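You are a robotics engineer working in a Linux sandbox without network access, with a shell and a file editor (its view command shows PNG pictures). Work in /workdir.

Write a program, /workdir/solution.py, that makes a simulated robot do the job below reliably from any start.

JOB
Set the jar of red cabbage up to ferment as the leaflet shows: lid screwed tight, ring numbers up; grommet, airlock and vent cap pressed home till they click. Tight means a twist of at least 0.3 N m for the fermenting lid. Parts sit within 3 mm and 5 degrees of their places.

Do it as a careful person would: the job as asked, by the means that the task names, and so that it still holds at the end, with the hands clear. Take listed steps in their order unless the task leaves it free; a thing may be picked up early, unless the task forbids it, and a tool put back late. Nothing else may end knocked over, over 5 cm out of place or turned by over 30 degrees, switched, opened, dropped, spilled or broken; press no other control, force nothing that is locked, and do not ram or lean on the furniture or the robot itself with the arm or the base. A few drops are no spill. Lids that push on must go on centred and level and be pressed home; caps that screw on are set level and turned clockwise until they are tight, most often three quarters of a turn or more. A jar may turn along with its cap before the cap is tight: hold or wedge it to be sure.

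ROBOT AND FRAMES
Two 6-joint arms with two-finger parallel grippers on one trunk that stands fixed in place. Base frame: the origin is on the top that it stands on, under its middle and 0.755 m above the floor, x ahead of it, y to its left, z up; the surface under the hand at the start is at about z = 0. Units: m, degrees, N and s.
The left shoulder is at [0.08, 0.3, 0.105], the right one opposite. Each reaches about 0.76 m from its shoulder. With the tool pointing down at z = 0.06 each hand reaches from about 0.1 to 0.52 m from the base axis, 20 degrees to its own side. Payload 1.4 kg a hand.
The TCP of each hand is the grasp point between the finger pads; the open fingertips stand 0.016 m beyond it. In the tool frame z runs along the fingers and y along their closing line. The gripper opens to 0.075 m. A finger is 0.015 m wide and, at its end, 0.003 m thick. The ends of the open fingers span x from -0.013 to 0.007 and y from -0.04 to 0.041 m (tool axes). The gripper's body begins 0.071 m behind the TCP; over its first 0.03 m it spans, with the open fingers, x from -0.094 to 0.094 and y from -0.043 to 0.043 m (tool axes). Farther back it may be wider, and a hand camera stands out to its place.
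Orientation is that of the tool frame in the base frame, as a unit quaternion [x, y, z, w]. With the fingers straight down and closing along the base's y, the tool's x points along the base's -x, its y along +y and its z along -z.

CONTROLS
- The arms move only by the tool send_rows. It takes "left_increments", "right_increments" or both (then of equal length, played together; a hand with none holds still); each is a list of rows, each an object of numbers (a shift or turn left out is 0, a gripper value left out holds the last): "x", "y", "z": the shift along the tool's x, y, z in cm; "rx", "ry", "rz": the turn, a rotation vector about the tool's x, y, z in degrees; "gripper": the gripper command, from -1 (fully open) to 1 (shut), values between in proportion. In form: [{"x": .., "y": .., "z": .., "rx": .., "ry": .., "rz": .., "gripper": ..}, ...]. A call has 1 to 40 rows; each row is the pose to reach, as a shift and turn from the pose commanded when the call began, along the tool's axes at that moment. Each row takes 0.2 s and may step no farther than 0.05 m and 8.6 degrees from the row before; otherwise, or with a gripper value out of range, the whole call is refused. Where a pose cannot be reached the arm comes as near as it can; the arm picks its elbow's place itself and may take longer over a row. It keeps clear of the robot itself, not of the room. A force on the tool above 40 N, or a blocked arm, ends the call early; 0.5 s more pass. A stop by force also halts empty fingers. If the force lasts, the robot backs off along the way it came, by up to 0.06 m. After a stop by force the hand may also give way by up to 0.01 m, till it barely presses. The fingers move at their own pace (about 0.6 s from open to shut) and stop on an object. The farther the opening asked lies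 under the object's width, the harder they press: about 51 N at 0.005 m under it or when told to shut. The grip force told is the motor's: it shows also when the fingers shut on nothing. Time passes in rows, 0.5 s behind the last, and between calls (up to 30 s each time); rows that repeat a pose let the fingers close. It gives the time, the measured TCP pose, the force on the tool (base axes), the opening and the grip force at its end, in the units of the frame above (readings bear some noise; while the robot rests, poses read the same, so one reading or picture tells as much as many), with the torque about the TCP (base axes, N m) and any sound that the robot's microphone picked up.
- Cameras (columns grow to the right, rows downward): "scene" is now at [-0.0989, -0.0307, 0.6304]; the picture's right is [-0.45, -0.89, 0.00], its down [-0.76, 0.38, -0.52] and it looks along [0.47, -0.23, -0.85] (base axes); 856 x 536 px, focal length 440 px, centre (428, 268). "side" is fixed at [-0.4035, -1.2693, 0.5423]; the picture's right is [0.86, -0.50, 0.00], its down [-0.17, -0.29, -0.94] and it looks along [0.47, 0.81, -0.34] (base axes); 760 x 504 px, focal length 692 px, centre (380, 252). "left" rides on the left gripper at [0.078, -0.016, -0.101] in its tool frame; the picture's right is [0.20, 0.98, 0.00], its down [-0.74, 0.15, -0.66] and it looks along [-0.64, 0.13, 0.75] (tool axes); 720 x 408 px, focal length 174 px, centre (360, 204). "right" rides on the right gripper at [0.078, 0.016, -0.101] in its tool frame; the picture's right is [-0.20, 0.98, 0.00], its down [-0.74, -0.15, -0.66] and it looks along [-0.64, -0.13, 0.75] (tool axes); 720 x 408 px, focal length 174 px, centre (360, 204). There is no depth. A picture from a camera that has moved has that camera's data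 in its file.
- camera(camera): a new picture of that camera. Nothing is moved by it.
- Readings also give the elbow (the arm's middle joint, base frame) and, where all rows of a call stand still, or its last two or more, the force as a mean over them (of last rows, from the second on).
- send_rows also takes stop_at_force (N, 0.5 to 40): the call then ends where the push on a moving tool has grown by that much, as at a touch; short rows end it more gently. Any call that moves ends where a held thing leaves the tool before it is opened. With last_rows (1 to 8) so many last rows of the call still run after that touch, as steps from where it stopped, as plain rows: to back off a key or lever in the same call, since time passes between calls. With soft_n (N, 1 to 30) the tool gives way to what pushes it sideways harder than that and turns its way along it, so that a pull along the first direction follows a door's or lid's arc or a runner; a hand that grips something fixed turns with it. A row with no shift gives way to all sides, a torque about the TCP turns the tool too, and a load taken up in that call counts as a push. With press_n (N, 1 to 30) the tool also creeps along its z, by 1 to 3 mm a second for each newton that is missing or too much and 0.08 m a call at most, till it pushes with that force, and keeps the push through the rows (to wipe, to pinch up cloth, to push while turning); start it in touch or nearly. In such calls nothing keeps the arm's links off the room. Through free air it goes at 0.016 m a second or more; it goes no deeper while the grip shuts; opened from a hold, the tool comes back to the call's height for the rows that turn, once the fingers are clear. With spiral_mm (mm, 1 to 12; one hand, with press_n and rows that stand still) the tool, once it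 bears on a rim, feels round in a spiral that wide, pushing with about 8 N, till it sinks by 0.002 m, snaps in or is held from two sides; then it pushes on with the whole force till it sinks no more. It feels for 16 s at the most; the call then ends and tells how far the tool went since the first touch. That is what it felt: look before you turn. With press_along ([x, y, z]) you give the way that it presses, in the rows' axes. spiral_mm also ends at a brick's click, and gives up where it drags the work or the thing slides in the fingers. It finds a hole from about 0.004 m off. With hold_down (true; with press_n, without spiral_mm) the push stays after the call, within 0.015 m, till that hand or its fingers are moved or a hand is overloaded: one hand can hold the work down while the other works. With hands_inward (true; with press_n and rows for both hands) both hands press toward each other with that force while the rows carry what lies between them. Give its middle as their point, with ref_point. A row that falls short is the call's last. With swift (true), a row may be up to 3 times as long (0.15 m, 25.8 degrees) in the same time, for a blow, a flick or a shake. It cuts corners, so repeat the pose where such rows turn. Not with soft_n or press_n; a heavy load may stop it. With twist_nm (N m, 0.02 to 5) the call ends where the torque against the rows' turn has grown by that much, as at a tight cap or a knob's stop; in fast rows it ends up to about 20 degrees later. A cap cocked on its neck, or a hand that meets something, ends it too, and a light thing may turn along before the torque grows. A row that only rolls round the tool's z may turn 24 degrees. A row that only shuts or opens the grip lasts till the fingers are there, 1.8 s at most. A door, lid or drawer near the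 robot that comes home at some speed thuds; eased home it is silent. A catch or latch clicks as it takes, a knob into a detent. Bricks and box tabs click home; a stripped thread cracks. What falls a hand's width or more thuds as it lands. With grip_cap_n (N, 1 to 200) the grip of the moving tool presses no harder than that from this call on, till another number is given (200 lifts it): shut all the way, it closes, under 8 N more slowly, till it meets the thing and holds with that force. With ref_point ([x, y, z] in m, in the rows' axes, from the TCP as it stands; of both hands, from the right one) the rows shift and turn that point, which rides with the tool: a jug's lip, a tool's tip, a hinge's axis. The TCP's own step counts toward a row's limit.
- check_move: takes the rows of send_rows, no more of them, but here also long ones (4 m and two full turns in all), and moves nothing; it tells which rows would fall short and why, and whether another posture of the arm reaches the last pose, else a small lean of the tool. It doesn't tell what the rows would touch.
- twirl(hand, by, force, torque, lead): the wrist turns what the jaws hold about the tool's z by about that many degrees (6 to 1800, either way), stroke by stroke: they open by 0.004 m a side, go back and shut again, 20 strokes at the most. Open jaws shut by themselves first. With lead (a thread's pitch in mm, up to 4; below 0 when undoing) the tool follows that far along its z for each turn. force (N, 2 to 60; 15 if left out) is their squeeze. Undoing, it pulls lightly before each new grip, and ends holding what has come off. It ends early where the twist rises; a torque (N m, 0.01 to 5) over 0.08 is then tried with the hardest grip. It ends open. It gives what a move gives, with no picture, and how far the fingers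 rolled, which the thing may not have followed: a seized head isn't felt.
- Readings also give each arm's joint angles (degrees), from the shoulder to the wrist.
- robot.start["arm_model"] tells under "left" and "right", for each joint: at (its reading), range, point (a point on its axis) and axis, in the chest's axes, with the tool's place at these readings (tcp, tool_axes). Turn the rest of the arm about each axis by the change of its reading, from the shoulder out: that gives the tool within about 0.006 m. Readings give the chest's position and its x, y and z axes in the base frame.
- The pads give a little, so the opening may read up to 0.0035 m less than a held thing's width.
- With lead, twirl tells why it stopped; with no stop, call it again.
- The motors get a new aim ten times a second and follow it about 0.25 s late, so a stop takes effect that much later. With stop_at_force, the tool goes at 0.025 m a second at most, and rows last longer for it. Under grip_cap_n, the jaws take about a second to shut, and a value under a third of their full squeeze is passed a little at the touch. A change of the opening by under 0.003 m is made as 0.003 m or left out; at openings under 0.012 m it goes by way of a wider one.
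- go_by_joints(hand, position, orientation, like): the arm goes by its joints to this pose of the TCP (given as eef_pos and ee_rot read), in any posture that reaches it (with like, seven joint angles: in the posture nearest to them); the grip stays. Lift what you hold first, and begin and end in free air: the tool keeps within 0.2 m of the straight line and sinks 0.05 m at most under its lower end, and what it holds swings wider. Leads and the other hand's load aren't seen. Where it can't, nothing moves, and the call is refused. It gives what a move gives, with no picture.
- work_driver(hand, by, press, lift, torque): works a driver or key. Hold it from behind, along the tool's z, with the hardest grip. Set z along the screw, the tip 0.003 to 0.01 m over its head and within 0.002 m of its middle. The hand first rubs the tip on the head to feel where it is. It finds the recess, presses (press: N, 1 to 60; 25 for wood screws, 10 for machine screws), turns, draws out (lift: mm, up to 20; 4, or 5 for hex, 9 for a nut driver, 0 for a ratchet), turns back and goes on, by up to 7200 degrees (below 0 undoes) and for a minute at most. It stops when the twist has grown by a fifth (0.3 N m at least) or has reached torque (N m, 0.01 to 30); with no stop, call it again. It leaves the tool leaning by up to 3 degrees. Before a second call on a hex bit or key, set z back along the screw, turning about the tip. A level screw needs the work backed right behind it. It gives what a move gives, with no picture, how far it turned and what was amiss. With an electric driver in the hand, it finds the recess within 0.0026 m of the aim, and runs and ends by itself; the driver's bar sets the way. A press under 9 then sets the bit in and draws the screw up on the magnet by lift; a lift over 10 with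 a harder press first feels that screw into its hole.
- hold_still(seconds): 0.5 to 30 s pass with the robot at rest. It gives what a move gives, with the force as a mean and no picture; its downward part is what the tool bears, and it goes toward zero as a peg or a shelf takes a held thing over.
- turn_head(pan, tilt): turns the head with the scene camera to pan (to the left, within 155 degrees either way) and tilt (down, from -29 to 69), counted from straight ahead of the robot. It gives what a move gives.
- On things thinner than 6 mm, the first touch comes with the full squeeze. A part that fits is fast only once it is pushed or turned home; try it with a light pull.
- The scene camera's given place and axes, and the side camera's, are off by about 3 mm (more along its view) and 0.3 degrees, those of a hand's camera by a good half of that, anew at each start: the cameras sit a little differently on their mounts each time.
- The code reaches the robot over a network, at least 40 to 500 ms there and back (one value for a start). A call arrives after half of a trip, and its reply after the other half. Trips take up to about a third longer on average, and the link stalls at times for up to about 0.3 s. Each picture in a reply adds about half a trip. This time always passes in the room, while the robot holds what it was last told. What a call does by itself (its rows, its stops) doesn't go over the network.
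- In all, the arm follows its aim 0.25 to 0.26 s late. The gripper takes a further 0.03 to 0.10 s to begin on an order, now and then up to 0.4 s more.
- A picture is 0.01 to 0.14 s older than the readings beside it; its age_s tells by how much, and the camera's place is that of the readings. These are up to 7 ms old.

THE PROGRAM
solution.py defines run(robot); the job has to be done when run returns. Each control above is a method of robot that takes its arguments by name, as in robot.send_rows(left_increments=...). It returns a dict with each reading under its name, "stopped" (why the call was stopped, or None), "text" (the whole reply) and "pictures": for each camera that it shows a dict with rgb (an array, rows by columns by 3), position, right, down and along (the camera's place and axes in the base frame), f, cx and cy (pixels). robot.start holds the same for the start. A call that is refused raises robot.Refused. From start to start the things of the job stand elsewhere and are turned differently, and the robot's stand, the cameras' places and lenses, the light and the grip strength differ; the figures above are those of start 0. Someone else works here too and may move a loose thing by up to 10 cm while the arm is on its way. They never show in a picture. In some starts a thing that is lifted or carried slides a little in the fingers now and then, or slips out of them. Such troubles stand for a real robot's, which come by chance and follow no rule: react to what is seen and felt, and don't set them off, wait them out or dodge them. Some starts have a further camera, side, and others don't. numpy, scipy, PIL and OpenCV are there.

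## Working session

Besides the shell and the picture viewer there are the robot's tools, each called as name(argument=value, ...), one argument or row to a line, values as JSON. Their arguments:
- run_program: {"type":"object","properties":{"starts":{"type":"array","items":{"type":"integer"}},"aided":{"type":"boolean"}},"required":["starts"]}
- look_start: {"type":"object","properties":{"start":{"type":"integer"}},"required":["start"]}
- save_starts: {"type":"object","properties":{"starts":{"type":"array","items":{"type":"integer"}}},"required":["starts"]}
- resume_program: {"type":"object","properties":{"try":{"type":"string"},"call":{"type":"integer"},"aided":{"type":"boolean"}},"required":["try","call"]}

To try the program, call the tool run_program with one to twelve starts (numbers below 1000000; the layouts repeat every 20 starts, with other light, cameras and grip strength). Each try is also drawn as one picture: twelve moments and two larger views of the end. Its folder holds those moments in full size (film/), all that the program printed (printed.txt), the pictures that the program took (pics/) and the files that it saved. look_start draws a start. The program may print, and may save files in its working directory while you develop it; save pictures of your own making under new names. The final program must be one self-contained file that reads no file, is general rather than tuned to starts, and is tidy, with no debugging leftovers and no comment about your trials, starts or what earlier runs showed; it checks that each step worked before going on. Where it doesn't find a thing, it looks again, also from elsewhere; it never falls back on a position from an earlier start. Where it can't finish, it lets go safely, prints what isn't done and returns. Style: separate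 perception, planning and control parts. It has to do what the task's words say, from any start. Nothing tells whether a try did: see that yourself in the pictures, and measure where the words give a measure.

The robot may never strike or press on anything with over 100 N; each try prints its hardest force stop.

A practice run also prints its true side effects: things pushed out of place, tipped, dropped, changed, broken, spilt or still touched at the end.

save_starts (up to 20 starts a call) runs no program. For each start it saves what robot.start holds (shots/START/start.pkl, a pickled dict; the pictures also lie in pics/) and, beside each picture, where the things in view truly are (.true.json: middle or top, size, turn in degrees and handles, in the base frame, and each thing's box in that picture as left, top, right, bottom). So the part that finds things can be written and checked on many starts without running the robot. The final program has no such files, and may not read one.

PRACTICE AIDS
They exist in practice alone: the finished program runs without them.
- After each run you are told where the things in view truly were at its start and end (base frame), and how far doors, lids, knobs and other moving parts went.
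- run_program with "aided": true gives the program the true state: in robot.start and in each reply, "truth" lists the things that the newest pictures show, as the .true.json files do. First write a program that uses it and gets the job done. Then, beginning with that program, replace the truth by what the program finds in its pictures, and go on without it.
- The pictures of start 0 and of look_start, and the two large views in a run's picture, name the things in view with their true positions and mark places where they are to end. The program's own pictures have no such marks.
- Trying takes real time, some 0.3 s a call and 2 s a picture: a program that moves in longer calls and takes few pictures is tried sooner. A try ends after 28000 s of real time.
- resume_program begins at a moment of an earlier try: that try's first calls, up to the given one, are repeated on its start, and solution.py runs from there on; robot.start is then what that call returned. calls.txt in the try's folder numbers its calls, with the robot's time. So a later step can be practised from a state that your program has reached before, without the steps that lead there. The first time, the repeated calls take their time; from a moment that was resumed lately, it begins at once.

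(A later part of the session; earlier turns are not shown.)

```bash
cd /workdir && cat src/p7_job.py
```

```text
# ======================================================================================
# The job
# ======================================================================================

FIRST_POSTURE = (0, 0.3, 0.2, 20)
SURVEY = ((25, 0.4, 0.26, 35, 30, -20), (55, 0.22, 0.2, 15, -20), (0, 0.25, 0.2, 16))
SECOND_SURVEY = ((-25, 0.36, 0.24, 32), (5, 0.42, 0.22, 32), (38, 0.42, 0.27, 40, -25, 20), (80, 0.17, 0.22, 18),
                 (25, 0.2, 0.22, 18, 30), (-60, 0.2, 0.22, 18))
HEAD_TURNS = ((0, 60), (-25, 58), (25, 58), (0, 45))
CERTAIN, SURE, LIKELY, PLAUSIBLE, FAINT = 0.65, 0.55, 0.48, 0.4, 0.25
FIRM, LOOSE = spread_of(0.3 * MM, 0.25 * DEG), spread_of(2 * MM, 3 * DEG)
IN_HAND = spread_of(np.array([2, 0.8, 2]) * MM, np.array([1.5, 3, 1.5]) * DEG)
UNTOUCHED = spread_of(0.7 * MM, 0.5 * DEG)
TIGHT, FREE_TWIST = 0.5, 0.15
THREAD = 6 * MM  # How far the lid sinks while it is screwed on.
ATTEMPTS, MOST_GRASPS, MOST_PRESSINGS = 8, 12, 4


class Missing(Trouble):
    """A part is not found from anywhere."""


SNAGS = (Trouble, ArithmeticError, LookupError, ValueError, cv2.error)  # A fit or a plan can also break down.


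class Room:
    """What is known of where the things are, and safe ways for the arms among them."""

    def __init__(self, rig):
        self.rig, self.rng = rig, np.random.default_rng(0)
        trunk = [HEAD_POST] + [PEDESTAL.moved(pose(hand.arm.foot)) for hand in rig.hands.values()]
        trunk = [block.moved(rig.sight.base) for block in trunk]
        self.fixed = [BOARD, HOLDER, CABBAGE, JAR_WALL, *SOCKETS, *BACKDROP, *trunk]
        self.taken_up = [LEAFLET_STAND.grown(4 * MM), *trunk]
        self.loose, self.handled, self.views, self.clicks_due = {}, set(), [], 0
        self.lookalikes = {part: [] for part in PARTS}
        self.placed = {JAR: Sighting(JAR, home(JAR), FIRM)}

    def solids(self, *but):
        return [sighting.solid for part, sighting in (*self.loose.items(), *self.placed.items())
                if part not in (JAR, *but)]

    def obstacles(self, hand, *but):
        other = self.rig.other(hand)
        held = [other.carried] if other.part and other.part not in but else []
        return self.fixed + self.solids(*but) + held + clearing(other.model, other.q, other.opening)

    def screens(self, part):
        """What may hide a loose part from the cameras."""
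        return self.solids(part) + SOCKETS + SCREENS

    def planner(self, step, failed=()):
        base_pose = self.placed[step.base].T if step.base in self.placed else home(step.base)
        return Planner(self.rig.sight.models, step, base_pose, self.fixed + self.solids(step.part), failed)

    def landmarks(self):
        """The placed parts that show from outside and stay where they are."""
        shown = (LID, RING, GROMMET, AIRLOCK) if LID in self.placed else (JAR,)
        return [self.placed[part] for part in shown if part in self.placed]

    def look(self, camera, picture=None):
        held = [hand.carried for hand in self.rig.hands.values() if hand.part]
        return self.rig.look(camera, self.solids() + held, picture)

    def try_move(self, hand, q):
        """Takes an arm to a posture, round whatever is in the way. Tells whether there was a way."""
        if hand.lost:
            hand.jump(hand.q)
        nodes = route(hand.body, hand.q, q, self.obstacles(hand), self.rng)
        if nodes is not None:
            hand.travel(nodes, (24 if hand.part else 32) * MM)
        return nodes is not None

    def move(self, hand, q):
        if not self.try_move(hand, q):
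            raise Trouble(f"the {hand.side} arm finds no free way")

    def park(self, hand):
        q = standing(hand.model, hand.side, *PARKED)
        if np.abs(hand.q - q).max() > 5 * DEG:
            self.move(hand, q)

    def withdraw(self, hand):
        """Draws a hand away from whatever it is close to."""
        body, obstacles = hand.body, self.obstacles(hand)
        for needed, distance in ((15 * MM, 40 * MM), (15 * MM, 25 * MM), (10 * MM, 25 * MM)):
            close = body.gaps(hand.q, obstacles)[0, :len(obstacles)].min() < needed
            tool = way_out(body, hand.tool, distance, obstacles) if close else None
            if tool is not None:
                hand.glide(tool)

    def take(self, hand, part, hold, width):
        """Shuts the fingers on a part."""
        hand.grip(0, STEP_OF[part].squeeze)
        say("  closed %.1f force %.1f" % (hand.opening / MM, hand.reading("grasp_force")))  # DEV
        if not max(width - (10 if part is GROMMET else 5) * MM, width / 3) < hand.opening < width + 3 * MM:
            hand.grip(width + 12 * MM)
            raise Trouble(f"the fingers did not close on the {part.name}")
        hand.part, hand.hold, hand.width, hand.taken_at = part, hold, width, hand.tool
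        del self.loose[part]
        self.handled.add(part)

    def release(self, hand, spare=10 * MM, frame=np.eye(4)):
        """Lets go of a part and notes where that leaves it; the frame takes the world to how the hand sees it."""
        if hand.load.any():
            hand.ease()
        self.loose[hand.part] = Sighting(hand.part, inverse(frame) @ hand.tool @ hand.hold, LOOSE)
        hand.part = None
        hand.grip(hand.width + spare)

    def set_down(self, hand):
        """Puts a held part on a free spot of the board or, if there is none for it, back where it was."""
        part = hand.part
        way = self.planner(STEP_OF[part]).setting_down(Grasp(hand.side, hand.hold, hand.width))
        tool, spare = (way.tool, way.opening - way.width) if way else (hand.taken_at, 10 * MM)
        say("  setting down at", (tool @ hand.hold)[:3, 3] / MM, (tool @ hand.hold)[:3, 2], "cost", way and way.cost)  # DEV
        self.park(self.rig.other(hand))
        self.move(hand, hand.joints_for(backed(tool, HOVER)))
        hand.glide(backed(tool, 15 * MM), 15 * MM)
        self.look(hand.side)
        hand.glide(backed(tool, -2 * MM), 4 * MM)
        self.release(hand, spare)
        self.loose[part] = Sighting(part, tool @ hand.hold, LOOSE)
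        hand.glide(backed(tool, HOVER), 15 * MM)
        self.views = []

    def watch(self, hand, points, line, elevation, hiding=(), keep_clear=()):
        """Brings a hand's camera to where it sees some points well. Tells whether there was such a place."""
        postures = vantages(hand.model, self.rig.sight.lenses[hand.side], points, line, elevation,
                            [HOLDER, CABBAGE, *hiding], [*self.obstacles(hand), *keep_clear], self.rng)
        return any(self.try_move(hand, q) for q in postures[:5])

    def tour(self, postures):
        """Looks over the table from both hands and from the head."""
        for hand in self.rig.hands.values():
            self.park(self.rig.other(hand))
            for posture in postures:
                q = standing(hand.model, hand.side, *posture)
                free = hand.arm.margin(q) > 2 * DEG and hand.body.gaps(q, self.obstacles(hand)).min() > TRAVEL_GAP
                if free and self.try_move(hand, q):
                    self.views.append(self.look(hand.side))
            self.park(hand)
            self.views.append(self.look(hand.side))
        self.views.append(self.look("scene"))

    def survey(self, start_pictures):
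        self.views = [self.look(camera, start_pictures[camera]) for camera in ("scene", *SIDES)]
        for hand in self.rig.hands.values():
            hand.jump(standing(hand.model, hand.side, *FIRST_POSTURE))
        self.tour(SURVEY)
        for part in PARTS:
            self.spot(part, self.views)

    def spot(self, part, views):
        """Searches the views for a part and notes where it is. Tells how sure that is."""
        self.loose.pop(part, None)
        sighting = search(part, views, self.screens(part), self.taken_up + self.lookalikes[part], part in self.handled)
        say("spot", part.name, sighting and tell(sighting))  # DEV
        if sighting is None or sighting.quality < PLAUSIBLE or sighting.match < 0.3:
            return 0.0
        self.loose[part] = sighting
        return sighting.quality

    def close_views(self, points, line, elevation, hiding=(), keep_clear=()):
        """Views of some points from each hand that gets close to them, and from the head."""
        views = []
        for hand in self.rig.hands.values():
            self.park(self.rig.other(hand))
            if self.watch(hand, points, line, elevation, hiding, keep_clear):
                views.append(self.look(hand.side))
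        return views + [self.look("scene")]

    def look_closer(self, part):
        """Finds a part anew, with the help of close views of where it is taken to be. A float that
        lies on its side is looked at from an end."""
        known, others = self.loose[part], self.screens(part)
        line = unit(known.axis * (1, 1, 0)) if part is FLOAT and abs(known.axis[Z]) < 0.5 else None
        earlier = sharpest(self.views, known.place, 2, others) if self.views else []
        views = self.close_views(known.solid.corners, line, (45 if line is None else 35) * DEG, self.solids(part))
        self.views += views
        fits = (examine(part, views + earlier, known.place, others, part in self.handled),
                righted(fit_resting(known, views + earlier, others), known))
        sighting = self.loose[part] = max(fits, key=lambda fit: fit.quality)
        say("closer", len(views), tell(sighting), sighting.ends_told)  # DEV
        if known.aloft and sighting.quality < PLAUSIBLE:
            del self.loose[part]
        elif not known.aloft and sighting.quality < LIKELY and self.spot(part, views) < LIKELY:
            self.loose.pop(part, None)
            self.lookalikes[part].append(Block.drum(*known.place[:2] / MM, 25, (0, 50)))

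    def roam(self, part):
        """Looks for a part on the table, from ever more places. Tells how sure it is of what it found."""
        self.views = []
        for postures in (SURVEY, SECOND_SURVEY):
            self.tour(postures)
            quality = self.spot(part, self.views)
            if quality > SURE:
                break
        return quality

    def find(self, part):
        """Where a loose part is; looks for it again if that isn't known."""
        if part not in self.loose:
            (self.recover if part in self.handled else self.roam)(part)
        if part not in self.loose:
            self.lookalikes[part] = []
            raise Missing(f"the {part.name} is nowhere to be seen")
        return self.loose[part]

    def recover(self, part):
        """Looks for a part that has got out of hand, first in and on the jar. A doubtful sighting there
        counts only if there is no better one on the table."""
        above = Block.drum(0, 0, 50, (100, home(part)[Z, 3] / MM + 50))
        views = self.close_views(apply(home(part), part.shape.corners), None, 32 * DEG, keep_clear=[above])
        sunk = sunk_float(views) if part is FLOAT else None
        sighting = search_jar(part, views, self.screens(part)) if sunk is None else Sighting(FLOAT, sunk, FIRM)
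        note("on jar", [sighting]) if sighting else say("  not on the jar")  # DEV
        quality = 1.0 if sunk is not None else sighting.quality if sighting else 0.0
        if quality > CERTAIN or quality > self.roam(part):
            self.loose[part], self.views = sighting, views

    def engaged(self, step, T):
        return step.engaged(self.placed[step.base].T, T)

    def empty_hands(self):
        """Makes both hands let go safely, whatever they were about, and parks them."""
        for hand in sorted(self.rig.hands.values(), key=lambda hand: hand.part is None):
            if hand.load.any():
                hand.ease()
            if hand.part:
                hand.grip(0, STEP_OF[hand.part].squeeze)
                if hand.opening < min(2.5 * MM, hand.width / 3):
                    say("  LOST", hand.part.name)  # DEV
                    hand.part = None
                elif self.engaged(STEP_OF[hand.part], hand.carried.T):
                    self.release(hand)
            self.withdraw(hand)
            if hand.part:
                self.set_down(hand)
            self.park(hand)


class Pick:
    """Takes hold of a loose part, so that it can be put in its place."""

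    def __init__(self, room, step, failed):
        self.room, self.step, self.part, self.failed = room, step, step.part, failed
        self.views = []

    def plan(self):
        """Gives a grasp and where the part goes with it. Before any detour, and where the sighting
        or the part's top is in doubt, it is looked at from close by."""
        room, part = self.room, self.part
        if len(self.failed) >= MOST_GRASPS:
            raise Trouble(f"no way of taking the {part.name} has worked")
        known = room.find(part)
        doubtful = 0 < known.quality < SURE or (part in FACES and not known.ends_told and known.axis[Z] < 0.5)
        grasp = None if doubtful else room.planner(self.step, self.failed).transfer(known.T)
        if grasp is None and len(self.views) < 2:
            room.look_closer(part)
            self.views = sharpest(room.views, room.find(part).place, 2, room.screens(part))
        plan = (grasp, "home") if grasp else room.planner(self.step, self.failed).plan(room.find(part).T)
        if plan is None and self.failed:
            self.failed.clear()
            plan = room.planner(self.step).plan(room.find(part).T)
        if plan is None:
            del room.loose[part]
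            raise Trouble(f"no hand can take the {part.name}")
        say("grasp", {"home": "direct", "down": "SHIFT", "over": "OVER"}[plan[1]], plan[0].side, "lean %.0f width %.0f cost %.1f" % (np.arctan2(-plan[0].hold[0, 2], -plan[0].hold[2, 2]) / DEG, plan[0].width / MM, plan[0].cost))  # DEV
        return plan

    def check(self, hand):
        """Looks at the part again. Gives its sighting, or None if it does not lie as it was thought to."""
        room = self.room
        known, others = room.loose[self.part], room.screens(self.part)
        view = room.look(hand.side)
        earlier = (self.views or room.views) and sharpest(self.views or room.views, known.place, 2, others)
        sighting = look_over(known, view, earlier, others)
        note("look", [sighting]) if sighting else say("  gone", view.n, truly(self.part))  # DEV
        found = sighting is not None and sighting.quality > PLAUSIBLE
        if found:
            room.loose[self.part] = sighting
            if norm(sighting.place - known.place) < 12 * MM and angle_between(sighting.axis, known.axis) < 20 * DEG:
                self.views.append(view)
                return sighting
        self.views, room.views = [], [view, room.look("scene")]
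        if not found and known.aloft:
            del room.loose[self.part]
        elif not found:
            room.spot(self.part, room.views)
        return None

    def aim(self, hand, hold, sighting, tool):
        """The tool's pose for the part as it is now seen: tilted with it, unless that crowds the hand."""
< truncated lines 297-566 >
...ns out to have slid in the fingers."""
        room, step, hand = self.room, self.step, self.hand
        for _ in range(3):
            planned = hand.hold
            self.like, cost = best_placing(hand.model, step, planned, self.base_pose, room.fixed + room.solids())
            if not np.isfinite(cost):
                break
            above = hand.model.joints_for(np.array([self.tool_at(step.entry + gap * MM) for gap in (26, 20, 14)]))
            room.park(room.rig.other(hand))
            room.move(hand, above[(hand.arm.margin(above) > 2 * DEG).argmax()])
            self.post_watcher()
            self.measure()
            if angle_between(planned[:3, Z], hand.hold[:3, Z]) < 7 * DEG:
                return
        raise Trouble(f"the {self.part.name} cannot be put in as it is held")

    def sides(self):
        """The sides toward which the arm can dip the part, best first."""
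        hand, axis, tool = self.hand, self.axis, self.tool_at(self.step.entry)
        closing = unit(tool[:3, Y] - axis * (tool[:3, Y] @ axis))
        around = TURNS[::9]
        lows = np.outer(np.cos(around), closing) + np.outer(np.sin(around), np.cross(axis, closing))
        tools = np.array([[slanted(tool, self.foot, axis, low, self.slant, 0)] for low in lows])
        cost = Body(hand.model, hand.opening).cost(tools, self.room.obstacles(hand), -1 * MM) + 2 * np.abs(np.sin(around))
        return list(lows[np.argsort(cost)][:np.isfinite(cost).sum()])

    def try_straight(self):
        """Lowers the part as it is to sit."""
        step = self.step
        self.hand.glide(self.tool_at(step.entry + 4 * MM), 6 * MM)
        self.poise(self.tool_at(step.entry + 3 * MM), 1 * MM)
        self.measure()
        self.poise(self.tool_at(step.entry + 3 * MM), min(0.35 * step.play, 0.7 * MM))
        force = 0 if step.finish == "drop" else 2
        self.stroke([self.tool_at(step.entry - depth * MM) for depth in (2, 8 - force)], np.outer((0, -force), self.axis))

    def try_slanted(self, low):
        """Dips one side of the part past the rim, draws it against the wall there and rights it."""
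        step, dip = self.step, abs(self.step.bore) * np.sin(self.slant)
        aside = np.sign(step.bore) * (step.play + 1.5 * MM)

        def tool(height, slant, shift):
            return slanted(self.tool_at(step.entry + height), self.foot, self.axis, low, slant, shift)

        self.hand.glide(tool(dip + 3 * MM, self.slant, aside), 6 * MM)
        self.measure()
        self.poise(tool(dip + 2 * MM, self.slant, aside), 0.7 * MM)
        down, across = -self.axis, -np.sign(step.bore) * low
        self.stroke([tool(-1.5 * MM, self.slant, aside), tool(-2.5 * MM, self.slant, -aside),
                     tool(-4 * MM, 0.3 * self.slant, -0.5 * aside), tool(-6 * MM, 0, 0)],
                    [1.0 * down, 1.5 * down + 2 * across, 3 * down + 1.5 * across, 3 * down])

    def enter(self):
        """Lowers the part till it overlaps its base; where it catches on the rim, lifts it and aims anew.
        A close fit is entered at a slant, but on the jar only if need be, since that jolts what lies in it."""
        hand, step = self.hand, self.step
        sides, straight_tries = self.sides()[:4], 3 if step.base is JAR else 2 * (step.play > 1.5 * MM)
        for low in [None] * straight_tries + sides + [None] + sides:
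            if low is None:
                self.try_straight()
            else:
                self.try_slanted(low)
            say("  lowered", low, self.offset / MM, hand.reading("wrist_force"))  # DEV
            self.measure()
            if self.engaged:
                return
            if self.offset[Z] < step.seat - 6 * MM:
                break
            hand.ease()
            hand.glide(backed(hand.tool, max(step.entry - self.offset[Z], 0) + 6 * MM))
        raise Trouble(f"the {self.part.name} does not go in")

    def centre(self):
        """Lowers a part that nothing guides, again till it is in the middle. The weight takes the plate along."""
        hand, lowest = self.hand, deepest(self.step, self.hand.hold)
        if self.part is WEIGHT:
            self.room.placed[PLATE] = Sighting(PLATE, home(PLATE), LOOSE)
        for tolerance in np.array([2.5] if self.part is PLATE else [1.2, 1.4, 1.6, 1.8]) * MM:
            hand.glide(self.tool_at(lowest + 3 * MM), 5 * MM)
            self.measure(self.part is PLATE)
            self.poise(self.tool_at(lowest + 2 * MM), 0.5 * MM)
            self.stroke([self.tool_at(lowest - 1.5 * MM)], [-self.axis])
            self.measure(self.part is PLATE)
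            if norm(self.offset[:2]) < tolerance:
                break

    def aim_drop(self):
        """Holds a part that is to drop into its place as deep as the fingers can, and in the very middle."""
        lowest = deepest(self.step, self.hand.hold)
        for tolerance in np.array([0.6, 0.7, 0.8, 0.9, 1.1, 1.3]) * MM:
            self.poise(self.tool_at(lowest), 0.4 * MM)
            self.measure()
            middle = (inverse(self.base_pose) @ self.hand.tool @ self.hand.hold)[:2, 3]
            if norm(middle) < tolerance and norm(self.offset[:2]) < tolerance + 0.5 * MM:
                break

    def seat(self):
        """Takes a guided part down till it bears."""
        bearing, height = self.step.seat + THREAD * (self.step.finish == "screw"), self.offset[Z]
        self.hand.glide(self.tool_at(np.clip(bearing - 2 * MM, height - 15 * MM, height)), 5 * MM)
        self.push(3)
        self.push(5)
        self.measure()

    def strokes(self, sense):
        """Turns the lid on and on (clockwise for a sense of -1), gripping anew where the wrist can go no
        farther. The hand gives way to where the jar holds the lid. After each move it yields how far that went
        and the twist against it, less that of free running."""
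        hand, room, twists = self.hand, self.room, [FREE_TWIST]

        def swung(tool, angles):
            return self.base_pose @ turn(Z, angles) @ inverse(self.base_pose) @ tool

        def free(direction):
            angles = direction * np.arange(0, 44) * 5 * DEG
            tools = np.stack([swung(self.tool_at(h), angles[1:]) for h in (self.step.seat, self.offset[Z])], 1)
            body, obstacles = Body(hand.model, hand.width + 10 * MM), room.obstacles(hand, LID)
            able = np.isfinite(body.cost(tools, obstacles, least_margin=3.5 * DEG))
            able[:2] |= able[2] & np.isfinite(body.cost(tools[:2], obstacles, -2 * MM, DEG))
            return angles[:np.logical_and.accumulate(able).sum() + 1]

        for _ in range(10):
            start, frame = hand.tool, self.frame
            self.like = start
            before, gone, span, twist = hand.q, 0.0, abs(free(sense)[-1]), 0.0
            while gone < span - DEG:
                step = min(span - gone, (19.5 if twist < 0.08 else 5 if twist < 0.22 else 2) * DEG)
                path = []
                for angle in gone + np.linspace(0, step, int(step / (7 * DEG)) + 2)[1:]:
                    self.like = swung(start, sense * angle)
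                    path.append(hand.joints_for(self.tool_at(self.offset[Z] - 0.3 * MM)))
                hand.follow(np.array(path), hand.model.torques(np.array(path), self.foot, -4 * UP), before, 0)
                before, gone = path[-1], gone + step
                self.frame = pose(0.5 * self.base_pose[:3, :2] @ self.offset[:2]) @ self.frame
                twists.append(-sense * hand.twist(self.base_pose[:3, 3]))
                twist = twists[-1] - np.clip(np.percentile(twists, 35), 0.05, 0.25)
                say("  turned %.0f lag %.1f twist %.2f net %.2f" % (gone / DEG, difference(hand.tool, self.like)[5] / DEG, twists[-1], twist), self.offset / MM, hand.reading("wrist_force"))  # DEV
                yield step, twist
            room.release(hand, frame=self.frame)
            self.like = hand.tool
            tools = swung(self.tool_at(self.offset[Z]), free(-sense))
            tools = pose(np.linspace(0, (frame - self.frame)[:3, 3], len(tools))) @ tools
            self.frame = frame
            hand.follow(hand.joints_for(tools))
            hand.reach(tools[-1], (1, 1, 1), 1.2 * MM)
            hand.grip(0, 5)
            room.take(hand, LID, inverse(hand.tool) @ self.frame @ room.loose[LID].T, hand.width)
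            self.measure()

    def screw(self, task):
        """Turns the lid till it is tight. If it binds early, it is cocked: then it is turned back and started anew."""
        self.room.park(self.room.rig.other(self.hand))
        self.watcher = "scene"
        for _ in range(3):
            before = 0.0
            for step, twist in self.strokes(-1):
                task.turned += step
                if twist > TIGHT and before > TIGHT / 3:
                    break
                before = twist
            else:
                break
            if task.turned > 240 * DEG:
                task.tight = True
                return
            for step, _ in self.strokes(1):
                task.turned -= step
                if task.turned < -60 * DEG:
                    break
            task.turned = 0.0
        raise Trouble("the lid does not get tight")

    def run(self, task):
        if self.engaged:
            self.post_watcher()
            self.measure()
        else:
            self.carry()
            self.enter()
        if self.step.finish == "loose":
            self.centre()
        elif self.step.finish == "drop":
            self.aim_drop()
        else:
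            self.seat()
        if self.step.finish == "screw":
            self.screw(task)
        if self.part is AIRLOCK:
            self.click()
        self.room.release(self.hand, (10 if self.step.finish in ("loose", "screw") else 20) * MM, self.frame)
        self.room.withdraw(self.hand)
        if self.step.finish == "screw":
            self.post_watcher()


class Task:
    """One step of the leaflet. It is taken up from wherever its part is, till it is seen to be done."""

    def __init__(self, room, step):
        self.room, self.step, self.part = room, step, step.part
        self.turned, self.tight = 0.0, False
        self.grasps, self.pressings = [], []
        if step.finish == "click":
            room.clicks_due = max(room.clicks_due, room.rig.clicks) + 1

    @property
    def fast(self):
        """Whether the part has been made fast, as far as it has to be."""
        clicked = self.room.rig.clicks >= self.room.clicks_due
        return {"click": clicked, "screw": self.tight}.get(self.step.finish, True)

    def check_place(self, sighting, attempt):
        """Raises Trouble unless the part is seen in its place. One that has clicked or is tight can be nowhere else."""
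        miss = sighting.place - home(self.part)[:3, 3]
        slack = 3 * MM if self.part in (WEIGHT, RING) else 4.5 * MM
        aside = min(slack, (1.6 + 0.3 * attempt) * MM) if self.part is WEIGHT else slack
        tilt = angle_between(sighting.axis, UP)
        say("  ended", miss / MM, "tilt %.1f" % (tilt / DEG), "fast", self.fast)  # DEV
        if norm(miss[:2]) > aside or abs(miss[Z]) > slack or tilt > max(4.5 * DEG, 0.6 * slack / self.part.shape.radius):
            raise Trouble(f"the {self.part.name} is not in its place")

    def put_in(self):
        """Does what is left to do to the part, and gives a sighting of it after that."""
        room, step = self.room, self.step
        known, work = room.find(self.part), None
        engaged = room.engaged(step, known.T)
        if engaged and step.finish == "drop" and known.place[Z] < home(self.part)[Z, 3] + 4 * MM:
            return known
        if not (engaged and step.finish in ("click", "set")):
            work = Fitting(room, step, Pick(room, step, self.grasps).run())
            work.run(self)
        if work is None or not self.fast:
            work = Pressing(room, step, self.pressings)
            work.run()
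        return work.locate()

    def attempt(self, number):
        room, step = self.room, self.step
        if number:
            room.empty_hands()
            if step.finish == "drop" and self.part in room.loose and room.loose[self.part].aloft:
                del room.loose[self.part]
        self.check_place(self.put_in(), number)
        if step is LEAFLET[-1]:
            room.empty_hands()
        if not self.fast and len(self.pressings) < MOST_PRESSINGS:
            raise Trouble(f"the {self.part.name} did not click")
        if not self.fast:
            print(f"The {self.part.name} is in its place and was pressed hard, but no click was heard.")
            room.clicks_due = room.rig.clicks
        seen = room.loose.pop(self.part)
        room.placed[self.part] = bedded(PLATE, seen.T) if self.part is PLATE else Sighting(self.part, home(self.part), FIRM)

    def run(self):
        missed = 0
        for number in range(ATTEMPTS):
            try:
                return self.attempt(number)
            except SNAGS as trouble:
                say("TROUBLE", trouble, truly(self.part), "" if isinstance(trouble, Trouble) else __import__("traceback").format_exc())  # DEV
                missed += isinstance(trouble, Missing)
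                if number == ATTEMPTS - 1 or missed == 2:
                    raise


def prepare(robot):
    """Finds the board, if need be with the head turned, and then the parts."""
    rig = Rig(robot)
    pictures = dict(robot.start["pictures"])
    for pan, tilt in HEAD_TURNS:
        if rig.sight.anchor(pictures["scene"]):
            room = Room(rig)
            begin(room)  # DEV
            room.survey(pictures)
            return room
        rig.call("turn_head", pan=pan, tilt=tilt)
        pictures["scene"] = rig.picture("scene")
    raise Trouble("the board is nowhere to be seen")


def secure(room, part):
    """Moves a part that could roll off the board before anything else is touched, and looks where it
    has got to. The job goes on whether or not that works."""
    failed = []
    for _ in range(3):
        if part in room.loose and at_brink(room.loose[part].T):
            try:
                Pick(room, STEP_OF[part], failed).move_aside()
            except SNAGS:
                say("TROUBLE", __import__("traceback").format_exc())  # DEV
                room.empty_hands()
            room.roam(part)


def run(robot):
    room, to_do = None, list(LEAFLET)
    try:
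        room = prepare(robot)
        for part in ROLLERS:
            secure(room, part)
        to_do = [step for step in to_do if step.part not in room.placed]  # DEV
        while to_do:
            mark(to_do[0])  # DEV
            Task(room, to_do[0]).run()
            to_do.pop(0)
    except SNAGS as trouble:
        print(f"Not done: {', '.join(step.part.name for step in to_do)} ({trouble})")
    try:
        if room:
            room.empty_hands()
    except SNAGS as trouble:
        print(f"The hands are not clear: {trouble}")
    finish()  # DEV
```

```bash
cd /workdir && sed -n 295,570p src/p7_job.py
```

```text
    def aim(self, hand, hold, sighting, tool):
        """The tool's pose for the part as it is now seen: tilted with it, unless that crowds the hand."""
        tilted, pads = tool_for(sighting.seen, hold, tool), [(0, 0, 10 * MM)]
        shifted = pose((apply(tilted, pads) - apply(tool, pads))[0]) @ tool
        costs = hand.body.cost(np.array([[tilted], [shifted]]), self.room.obstacles(hand, self.part), *CRAMPED)
        return shifted if costs[1] + 1 < costs[0] else tilted

    def approach(self, hand, grasp):
        """Brings open fingers round the part. Gives its pose as the hand sees it, or None if it has moved."""
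        room = self.room
        hand.spread(grasp.opening)
        room.move(hand, hand.joints_for(backed(grasp.tool, HOVER)))
        sighting = self.check(hand)
        if sighting is None:
            return None
        better = best_grasp(hand.side, hand.model, grasp.hold, grasp.width, sighting.solid,
                            room.obstacles(hand, self.part), CRAMPED, self.failed[:-1])
        if not np.isfinite(better.cost):
            return None
        self.failed[-1] = better
        hand.spread(better.opening)
        tool = tool_for(sighting.seen, grasp.hold, better.tool)
        if angle_between(tool[:3, Y], grasp.tool[:3, Y]) > 12 * DEG:
            room.move(hand, hand.joints_for(backed(better.tool, HOVER)))
        top = sighting.solid.corners[:, Z].max() - apply(better.tool, FINGERTIP)[:, Z].min()
        hand.glide(backed(tool, top + 8 * MM), 15 * MM)
        for last in (False, True):
            sighting = self.check(hand)
            if sighting is None:
                hand.glide(backed(tool, HOVER), 15 * MM)
                return None
            tool = self.aim(hand, grasp.hold, sighting, tool)
            if last:
                hand.reach(tool, (0.7, 0.6, 1.0), 0.9 * MM)
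            else:
                hand.glide(backed(tool, 1 * MM))
            say("  at grasp", in_tool(hand.tool, tool))  # DEV
            if norm((inverse(tool) @ hand.tool)[:3, 3] * (1, 0.5, 1)) > (4 if last else 12) * MM:
                raise Trouble(f"the fingers do not get round the {self.part.name}")
        return sighting.seen

    def seize(self, grasp):
        """Takes hold of the part. Gives the hand, or None if the part has moved."""
        hand = self.room.rig.hands[grasp.side]
        if grasp.offer is None:
            self.room.park(self.room.rig.other(hand))
        self.failed.append(grasp)
        seen = self.approach(hand, grasp)
        if seen is None:
            self.failed.pop()
            return None
        hold, across_axis = inverse(hand.tool) @ seen, np.allclose(pinched(grasp.hold), grasp.hold)
        self.room.take(hand, self.part, pinched(hold) if across_axis else hold, grasp.width)
        return hand

    def hand_over(self, giver):
        """Has the other hand take the part in mid-air, and gives that hand."""
        room, part = self.room, self.part
        grasp = room.planner(self.step).meeting(Grasp(giver.side, giver.hold, giver.width))
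        if grasp is None:
            raise Trouble(f"the hands find no place to pass the {part.name}")
        say("  meeting at", (grasp.tool @ grasp.hold)[:3, 3] / MM, (grasp.tool @ grasp.hold)[:3, 2], "cost", grasp.cost)  # DEV
        room.move(giver, giver.joints_for(grasp.offer))
        room.views, self.views = [], [room.look(giver.side)]
        room.loose[part] = Sighting(part, giver.carried.T, LOOSE)
        try:
            for _ in range(3):
                taker = self.seize(grasp)
                if part not in room.loose:
                    break
        finally:
            room.loose.pop(part, None)
        if taker is None:
            raise Trouble(f"the {part.name} could not be passed to the other hand")
        giver.part = None
        giver.grip(giver.width + 12 * MM)
        giver.glide(giver.tool @ DRAWN_BACK)
        return taker

    def move_aside(self):
        """Carries the part to a roomy spot of the board."""
        planner = self.room.planner(self.step, self.failed)
        grasp = planner.detour(self.room.loose[self.part].T, ROOMY, planner.setting_down)
        say("securing", self.part.name, grasp and (grasp.side, grasp.width / MM, grasp.cost))  # DEV
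        hand = grasp and self.seize(grasp)
        if hand:
            hand.glide(backed(hand.tool, HOVER - 10 * MM), 12 * MM)
            self.room.set_down(hand)

    def run(self):
        """Gives the hand that holds the part: lifted, unless it sits on its base already."""
        room = self.room
        for _ in range(7):
            grasp, way = self.plan()
            hand = self.seize(grasp)
            if hand is None:
                continue
            if not (way == "home" and room.engaged(self.step, hand.carried.T)):
                hand.glide(backed(hand.tool, HOVER - 10 * MM), 12 * MM)
            if way != "down":
                return hand if way == "home" else self.hand_over(hand)
            room.set_down(hand)
            self.views = []
        raise Trouble(f"the {self.part.name} could not be approached")


class Work:
    """A hand at work on a part on the jar, while the other hand's camera watches from the side."""

    def __init__(self, room, step, hand):
        self.room, self.step, self.hand, self.part = room, step, hand, step.part
        self.watcher, self.frame, self.like = "scene", np.eye(4), hand.tool

    @property
    def base_pose(self):
        """The pose of what the part goes on, as this hand sees it."""
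        return self.frame @ self.room.placed[self.step.base].T

    @property
    def axis(self):
        return self.base_pose[:3, Z]

    @property
    def foot(self):
        """The middle of the part's lower end in the tool frame."""
        return apply(self.hand.hold, [(0, 0, -self.part.shape.height / 2)])[0]

    @property
    def offset(self):
        return self.step.offset(self.base_pose, self.hand.tool @ self.hand.hold)

    def tool_at(self, height):
        return tool_for(self.step.goal(self.base_pose, height), self.hand.hold, self.like)

    def post_watcher(self):
        """Brings the free hand's camera to the side of the work; failing that, the head has to watch."""
        room, step, hand = self.room, self.step, self.hand
        tools = np.array([self.tool_at(h) for h in (step.entry, deepest(step, hand.hold), step.entry + 30 * MM)])
        postures = [q for q in hand.model.joints_for(tools) if hand.arm.margin(q) > 0] + [hand.q]
        radius = min(self.part.shape.radius, step.base.shape.radius)
        height, around = grid(np.array([-30, 0, 0, 25]) * MM - self.part.shape.height / 2, TURNS[::9])
        points = apply(step.goal(self.base_pose, step.entry), Shape.revolve(np.c_[radius + 0 * height, height], around))
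        line = unit(np.cross(UP, (tools[0] @ hand.model.lens())[:3, 3]))
        watcher = room.rig.other(hand)
        posted = room.watch(watcher, points, line, 22 * DEG, hand.model.blocks(postures[0], hand.opening),
                            [block for q in postures for block in clearing(hand.model, q, hand.opening)])
        self.watcher = watcher.side if posted else "scene"
        say("  watcher", self.watcher)  # DEV

    def gauge(self, guess, *less_likely):
        """Measures the part, and the plate if that is its base, against the jar from both cameras."""
        room = self.room
        views, marks = [room.look(self.hand.side), room.look(self.watcher)], room.landmarks()
        aiming = self.step.base is PLATE and not room.engaged(self.step, inverse(self.frame) @ guess.T)
        if aiming:
            marks.append(room.placed[PLATE])
        others = room.solids(self.part, *[mark.part for mark in marks])
        fits = [gauge(start, marks, views, others) for start in (guess, *less_likely)]
        sighting, *marks = max(fits, key=lambda fit: fit[0].quality + 0.08 * (fit is fits[0]))
        note("measure" if guess.held else "inspect", [sighting, *marks], guess.T if guess.held else None)  # DEV
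        self.frame = sighting.seen @ inverse(sighting.T)
        if aiming:
            room.placed[PLATE] = bedded(PLATE, marks[-1].T)
        return sighting

    def locate(self):
        """Measures the part where it has been left."""
        room = self.room
        left = Sighting(self.part, room.loose[self.part].T, LOOSE)
        sighting = self.gauge(bedded(self.part, left.T), left) if self.step.finish == "loose" else self.gauge(left)
        room.loose[self.part] = sighting
        sunk = sunk_float(sighting.views) if self.part is FLOAT else None
        if sunk is not None:
            return Sighting(FLOAT, sunk, FIRM)
        if sighting.quality < (FAINT if self.part is PLATE else PLAUSIBLE):
            del room.loose[self.part]
            raise Trouble(f"the {self.part.name} is not where it was left")
        return sighting

    def poise(self, tool, tolerance):
        """Settles the part's foot where it would be with the tool at a pose; its height matters less."""
        hand = self.hand
        q = hand.joints_for(tool)
        rates = hand.arm.jacobian(hand.model.chain(q), apply(tool, [self.foot])[0])
        measure = np.r_[np.diag([1, 1, 0.4]) @ rates[:3], 0.015 * rates[3:5]]
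        hand.settle(q, measure, tolerance, 4)
        say("  poised", measure @ (q - hand.q) / MM)  # DEV

    def stroke(self, tools, forces):
        """Takes the tool through some poses, bearing with a force at the part's foot in each."""
        hand = self.hand
        shares = np.arange(1, 4 * len(tools) + 1) / 4
        ends = np.r_[[hand.q], hand.joints_for(np.array(tools))]
        path, forces = (np.transpose([np.interp(shares, np.arange(len(ends)), column) for column in table.T])
                        for table in (ends, np.r_[[np.zeros(3)], forces]))
        hand.follow(path, hand.model.torques(path, self.foot, forces))

    def push(self, force):
        """Presses the part along its base's axis."""
        hand = self.hand
        hand.press(hand.joints_for(self.tool_at(self.offset[Z])), self.foot, -force * self.axis)
        say("  pushed %.0f" % force, self.offset / MM, hand.reading("wrist_force"), "open %.1f" % (hand.opening / MM), truly(self.part))  # DEV

    def click(self):
        """Pushes ever harder till the part has clicked, and all under it that had come loose."""
        for force in np.arange(7, strength(self.hand.model, self.hand.tool, self.foot) + 0.1, 3):
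            self.push(force)
            if self.room.rig.clicks >= self.room.clicks_due:
                break
        self.push(4)


class Pressing(Work):
    """Presses home, with the fingertips on its top, a part that sits on its base."""

    def __init__(self, room, step, failed):
        top = along_axis(room.loose[step.part].place * UP, UP)
        plan = plan_pressing(room.rig.sight.models, step, top, room.fixed + room.solids(step.part, step.base), failed)
        if plan is None:
            raise Trouble(f"the {step.part.name} cannot be pressed")
        say("pressing", plan.side, "lean %.0f cost %.1f" % (np.arctan2(-plan.hold[0, 2], -plan.hold[2, 2]) / DEG, plan.cost))  # DEV
        super().__init__(room, step, room.rig.hands[plan.side])
        self.hand.hold, self.like = plan.hold, plan.tool
        failed.append(plan)

    def run(self):
        room, hand, step = self.room, self.hand, self.step
        room.park(room.rig.other(hand))
        hand.spread(step.crown)
        room.move(hand, hand.joints_for(backed(self.like, 20 * MM)))
        self.post_watcher()
        hand.glide(backed(self.like, 7 * MM))
        sighting = self.locate()
        if not room.engaged(step, sighting.T):
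            raise Trouble(f"the {self.part.name} does not sit right to be pressed")
        height = step.offset(self.base_pose, sighting.seen)[Z]
        hand.glide(self.tool_at(height + 3 * MM))
        self.poise(self.tool_at(height + 3 * MM), 0.8 * MM)
        self.stroke([self.tool_at(height), self.tool_at(height - 2 * MM)], np.outer((0, -4), self.axis))
        if step.finish == "click":
            self.click()
        hand.ease()
        hand.glide(backed(hand.tool, 18 * MM))
        hand.grip(40 * MM)


class Fitting(Work):
    """Brings a held part home and lets it go."""

    def __init__(self, room, step, hand):
        super().__init__(room, step, hand)
        self.slant = np.clip(2.5 * MM / abs(step.bore), 3 * DEG, 10 * DEG)

    @property
    def engaged(self):
        return self.step.engaged(self.base_pose, self.hand.tool @ self.hand.hold)

    def measure(self, untouched=False):
        """Finds how the part lies in the hand and where its base is. A part that has gone in untouched
        can hardly have moved in the hand, and may be hidden."""
        hand = self.hand
        untouched = untouched or (self.step.finish == "drop" and self.engaged)
        cov = in_axes_of(hand.tool) @ (UNTOUCHED if untouched else IN_HAND) @ in_axes_of(hand.tool).T
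        held = self.gauge(Sighting(self.part, hand.tool @ (hand.hold if untouched else pinched(hand.hold)), cov, held=True))
        if held.quality > FAINT:
            hand.hold = inverse(hand.tool) @ held.seen
        elif not untouched:
            raise Trouble(f"the {self.part.name} is not seen in the hand")
        say("  offset", self.offset / MM, "entry", self.step.entry / MM, "tilt %.1f" % (angle_between(held.axis, UP) / DEG))  # DEV

    def carry(self):
        """Brings the part over its base, anew if it turns out to have slid in the fingers."""
        room, step, hand = self.room, self.step, self.hand
        for _ in range(3):
            planned = hand.hold
            self.like, cost = best_placing(hand.model, step, planned, self.base_pose, room.fixed + room.solids())
```

```bash
cd /workdir && cat src/p6_control.py
```

```text
# ======================================================================================
# Control
# ======================================================================================

FRICTION = np.array([0.25, 0.45, 0.55, 0.37, 0.42, 0.25]) * DEG
SCATTER = np.array([0.13, 0.16, 0.25, 0.16, 0.11, 0.13]) * DEG
ROWS_PER_CALL = 40


class Trouble(Exception):
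    """A step did not go as planned."""


class Interrupted(Trouble):
    """The robot ended a move early."""


class Hand:
    """Moves one arm. Its joints are soft and stick, so each is aimed ahead of where it is to go by
    a lead that is learnt on the way, and forces are made by aiming the joints farther still."""

    def __init__(self, rig, side, arm):
        self.rig, self.side, self.arm = rig, side, arm
        self.aim, self.lost = self.q, True
        self.bias, self.way, self.load = np.zeros((3, 6))
        self.part = self.hold = self.width = self.taken_at = None

    def reading(self, name):
        return self.rig.readings[f"{self.side}_{name}"]

    @property
    def q(self):
        return self.arm.joints_for(pose(self.reading("eef_pos"), Rotation.from_quat(self.reading("ee_rot")).as_matrix()))

    @property
    def opening(self):
        return self.reading("grip_width")

    @property
    def model(self):
        return self.rig.sight.models[self.side]

    @property
    def tool(self):
        return self.model.tool(self.q)

    @property
    def body(self):
        return Body(self.model, self.opening, self.part and Solid(self.part.shape, self.hold))

    @property
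    def carried(self):
        return Solid(self.part.shape, self.tool @ self.hold)

    def twist(self, point):
        """The torque about the vertical through a point, anticlockwise, that acts on the hand."""
        return (self.reading("moment") + np.cross(self.tool[:3, 3] - point, self.reading("wrist_force")))[2]

    def jump(self, q):
        """Goes to a posture by the robot's own planner, which makes the aim exactly known."""
        T = self.arm.forward(q)
        self.rig.call("go_by_joints", hand=self.side, position=T[:3, 3].tolist(),
                      orientation=Rotation.from_matrix(T[:3, :3]).as_quat().tolist())
        self.way = np.sign(q - self.aim) * (np.abs(q - self.aim) > 3 * FRICTION)
        self.aim, self.lost = q, False

    def send(self, aims, gripper=None, **options):
        """Plays joint aims as rows."""
        aims = subdivided(self.arm, np.r_[[self.aim], np.clip(aims, self.arm.low + 0.2 * DEG, self.arm.high - 0.2 * DEG)])
        for first in range(0, len(aims), ROWS_PER_CALL):
            part = aims[first:first + ROWS_PER_CALL]
            steps = inverse(self.arm.forward(self.aim)) @ self.arm.forward(part)
            values = np.c_[steps[:, :3, 3] * 100, spin_vector(steps[:, :3, :3]) / DEG]
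            rows = [dict(zip(("x", "y", "z", "rx", "ry", "rz"), row)) for row in values.tolist()]
            if gripper is not None:
                rows = [dict(row, gripper=gripper) for row in rows]
            reply = self.rig.call("send_rows", **{f"{self.side}_increments": rows}, **options)
            self.aim = part[-1]
            why = reply["stopped"] or next((key for key in reply if "approached as far" in key), None)
            if why:
                self.aim, self.way, self.load, self.lost = self.q + self.bias, np.zeros(6), np.zeros(6), True
                raise Interrupted(why)

    def follow(self, path, loads=0.0, since=None, rest=1):
        """Passes through the postures of a path, one a row, with extra joint torques if given."""
        loads = np.broadcast_to(loads, path.shape)
        bearing = self.model.torques(path, np.zeros(3), UP * (self.part.weight if self.part else 0))
        aims = []
        for step, q, load in zip(np.diff(path, axis=0, prepend=[self.q if since is None else since]), path, loads + bearing):
            self.way = np.clip(self.way + step / (0.02 * DEG), -1, 1)
            aims.append(q + self.bias + FRICTION * self.way + load / STIFFNESS)
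        self.load = loads[-1]
        self.send(np.array(aims + aims[-1:] * rest))

    def travel(self, nodes, stride=30 * MM):
        """Goes through free air from posture to posture and learns the joints' leads from where they end."""
        self.follow(np.concatenate([paced(self.arm, a, b, stride) for a, b in zip(nodes, nodes[1:])]))
        self.bias += 0.35 * np.clip(nodes[-1] - self.q, -DEG, DEG) * (np.abs(self.way) > 0.99)

    def joints_for(self, T):
        q = self.model.joints_for(T)
        if np.min(self.arm.margin(q)) < 0.5 * DEG:
            raise Trouble("a pose is out of the arm's reach")
        return q

    def glide(self, T, stride=10 * MM):
        """Takes the tool to a pose along a straight line."""
        self.follow(self.joints_for(straight(self.tool, T, stride)))

    def settle(self, q, measure, tolerance, tries=6):
        """Corrects the posture till its error, as the rows of the measure weigh it, is within the
        tolerance. Every move scatters, so only the joints that help most are moved."""
        for _ in range(tries):
            now = self.q
            error = measure @ (q - now)
            if norm(error) < tolerance:
                return True
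            options = []
            for chosen in np.transpose(grid(*[(False, True)] * 6))[1:]:
                step = np.zeros(6)
                rates, damping = measure[:, chosen], (0.012 ** 2) * np.eye(chosen.sum())
                step[chosen] = np.linalg.solve(rates.T @ rates + damping, rates.T @ error)
                cost = error @ (error - measure @ step) + ((measure * SCATTER * chosen) ** 2).sum()
                options.append((cost if self.arm.margin(now + step) > DEG else np.inf, step))
            step = min(options, key=lambda option: option[0])[1]
            self.shift(step)
            miss = np.clip(now + step - self.q, -DEG, DEG) * (step != 0)
            self.bias += 0.65 * miss - 0.4 * np.clip(miss, -1.5 * SCATTER, 1.5 * SCATTER)
        return norm(measure @ (q - self.q)) < tolerance

    def shift(self, step, rows=1):
        """Turns some joints a little and leaves the others at ease where they stick."""
        self.way = np.sign(step)
        self.follow(self.q + np.linspace(0, step, rows + int(np.abs(step).sum() / (3 * DEG)) + 1)[1:], rest=0)

    def reach(self, T, weights, tolerance):
        """Settles the tool at a pose; the weights are for its errors along its own axes."""
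        q = self.joints_for(T)
        rates = self.arm.jacobian(self.model.chain(q), T[:3, 3])
        return self.settle(q, np.r_[(T[:3, :3] * weights).T @ rates[:3], 0.02 * rates[3:]], tolerance, 4)

    def press(self, q, point, force):
        """Pushes from a posture with a force at a point of the tool frame; the force changes gradually."""
        load = self.model.torques(q, point, force)
        change = difference(*self.arm.forward(np.array([q + load / STIFFNESS, self.aim])))
        rows = int(max(norm(change[:3]) / (12 * MM), norm(change[3:]) / (3 * DEG))) + 2
        shares = np.arange(1, rows + 1)[:, None] / rows
        before = self.aim - self.bias - FRICTION * self.way - self.load / STIFFNESS
        self.way = np.zeros(6)
        self.follow(before + shares * (q - before), self.load + shares * (load - self.load), before)

    def ease(self):
        """Takes all force off, where the arm stands."""
        q = self.q + self.bias
        self.way, self.load = np.zeros((2, 6))
        self.send(paced(self.arm, self.aim, q, 20 * MM))

    def grip(self, opening, force=200):
        """Moves the fingers to an opening; they stop on what is between them with at most that force."""
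        command = float(np.clip(1 - 2 * opening / FULL_OPENING, -1, 1))
        self.send(np.array([self.aim] * 3), command, grip_cap_n=force)

    def spread(self, opening):
        """Sets empty fingers to an opening, unless they have it."""
        if abs(self.opening - opening) > 1.5 * MM:
            self.grip(opening)


class Rig:
    """The robot: its latest readings, its two hands, its cameras, and how many fits it has heard
    click home and not pop out again."""

    def __init__(self, robot):
        self.robot, self.readings, self.clicks = robot, robot.start, 0
        chest = np.round(robot.start["chest position"], 3)
        arms = {side: Arm(robot.start["arm_model"][side], chest) for side in SIDES}
        self.sight = Sight(arms, robot.start["pictures"])
        self.hands = {side: Hand(self, side, arms[side]) for side in SIDES}

    def other(self, hand):
        return next(other for other in self.hands.values() if other is not hand)

    def call(self, control, **arguments):
        try:
            reply = getattr(self.robot, control)(**arguments)
        except self.robot.Refused as refusal:
            raise Trouble(f"{control} was refused: {refusal}")
        if "clock" in reply:
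            self.readings = reply
        heard = str(reply.get("heard"))
        self.clicks += heard.count("snap") + heard.count("click") - heard.count("pop")
        return reply

    def picture(self, camera):
        return self.call("camera", camera=camera)["pictures"][camera]

    def look(self, camera, things=(), picture=None):
        return self.sight.view(camera, picture or self.picture(camera),
                               {side: hand.q for side, hand in self.hands.items()},
                               {side: hand.opening for side, hand in self.hands.items()}, things)
```

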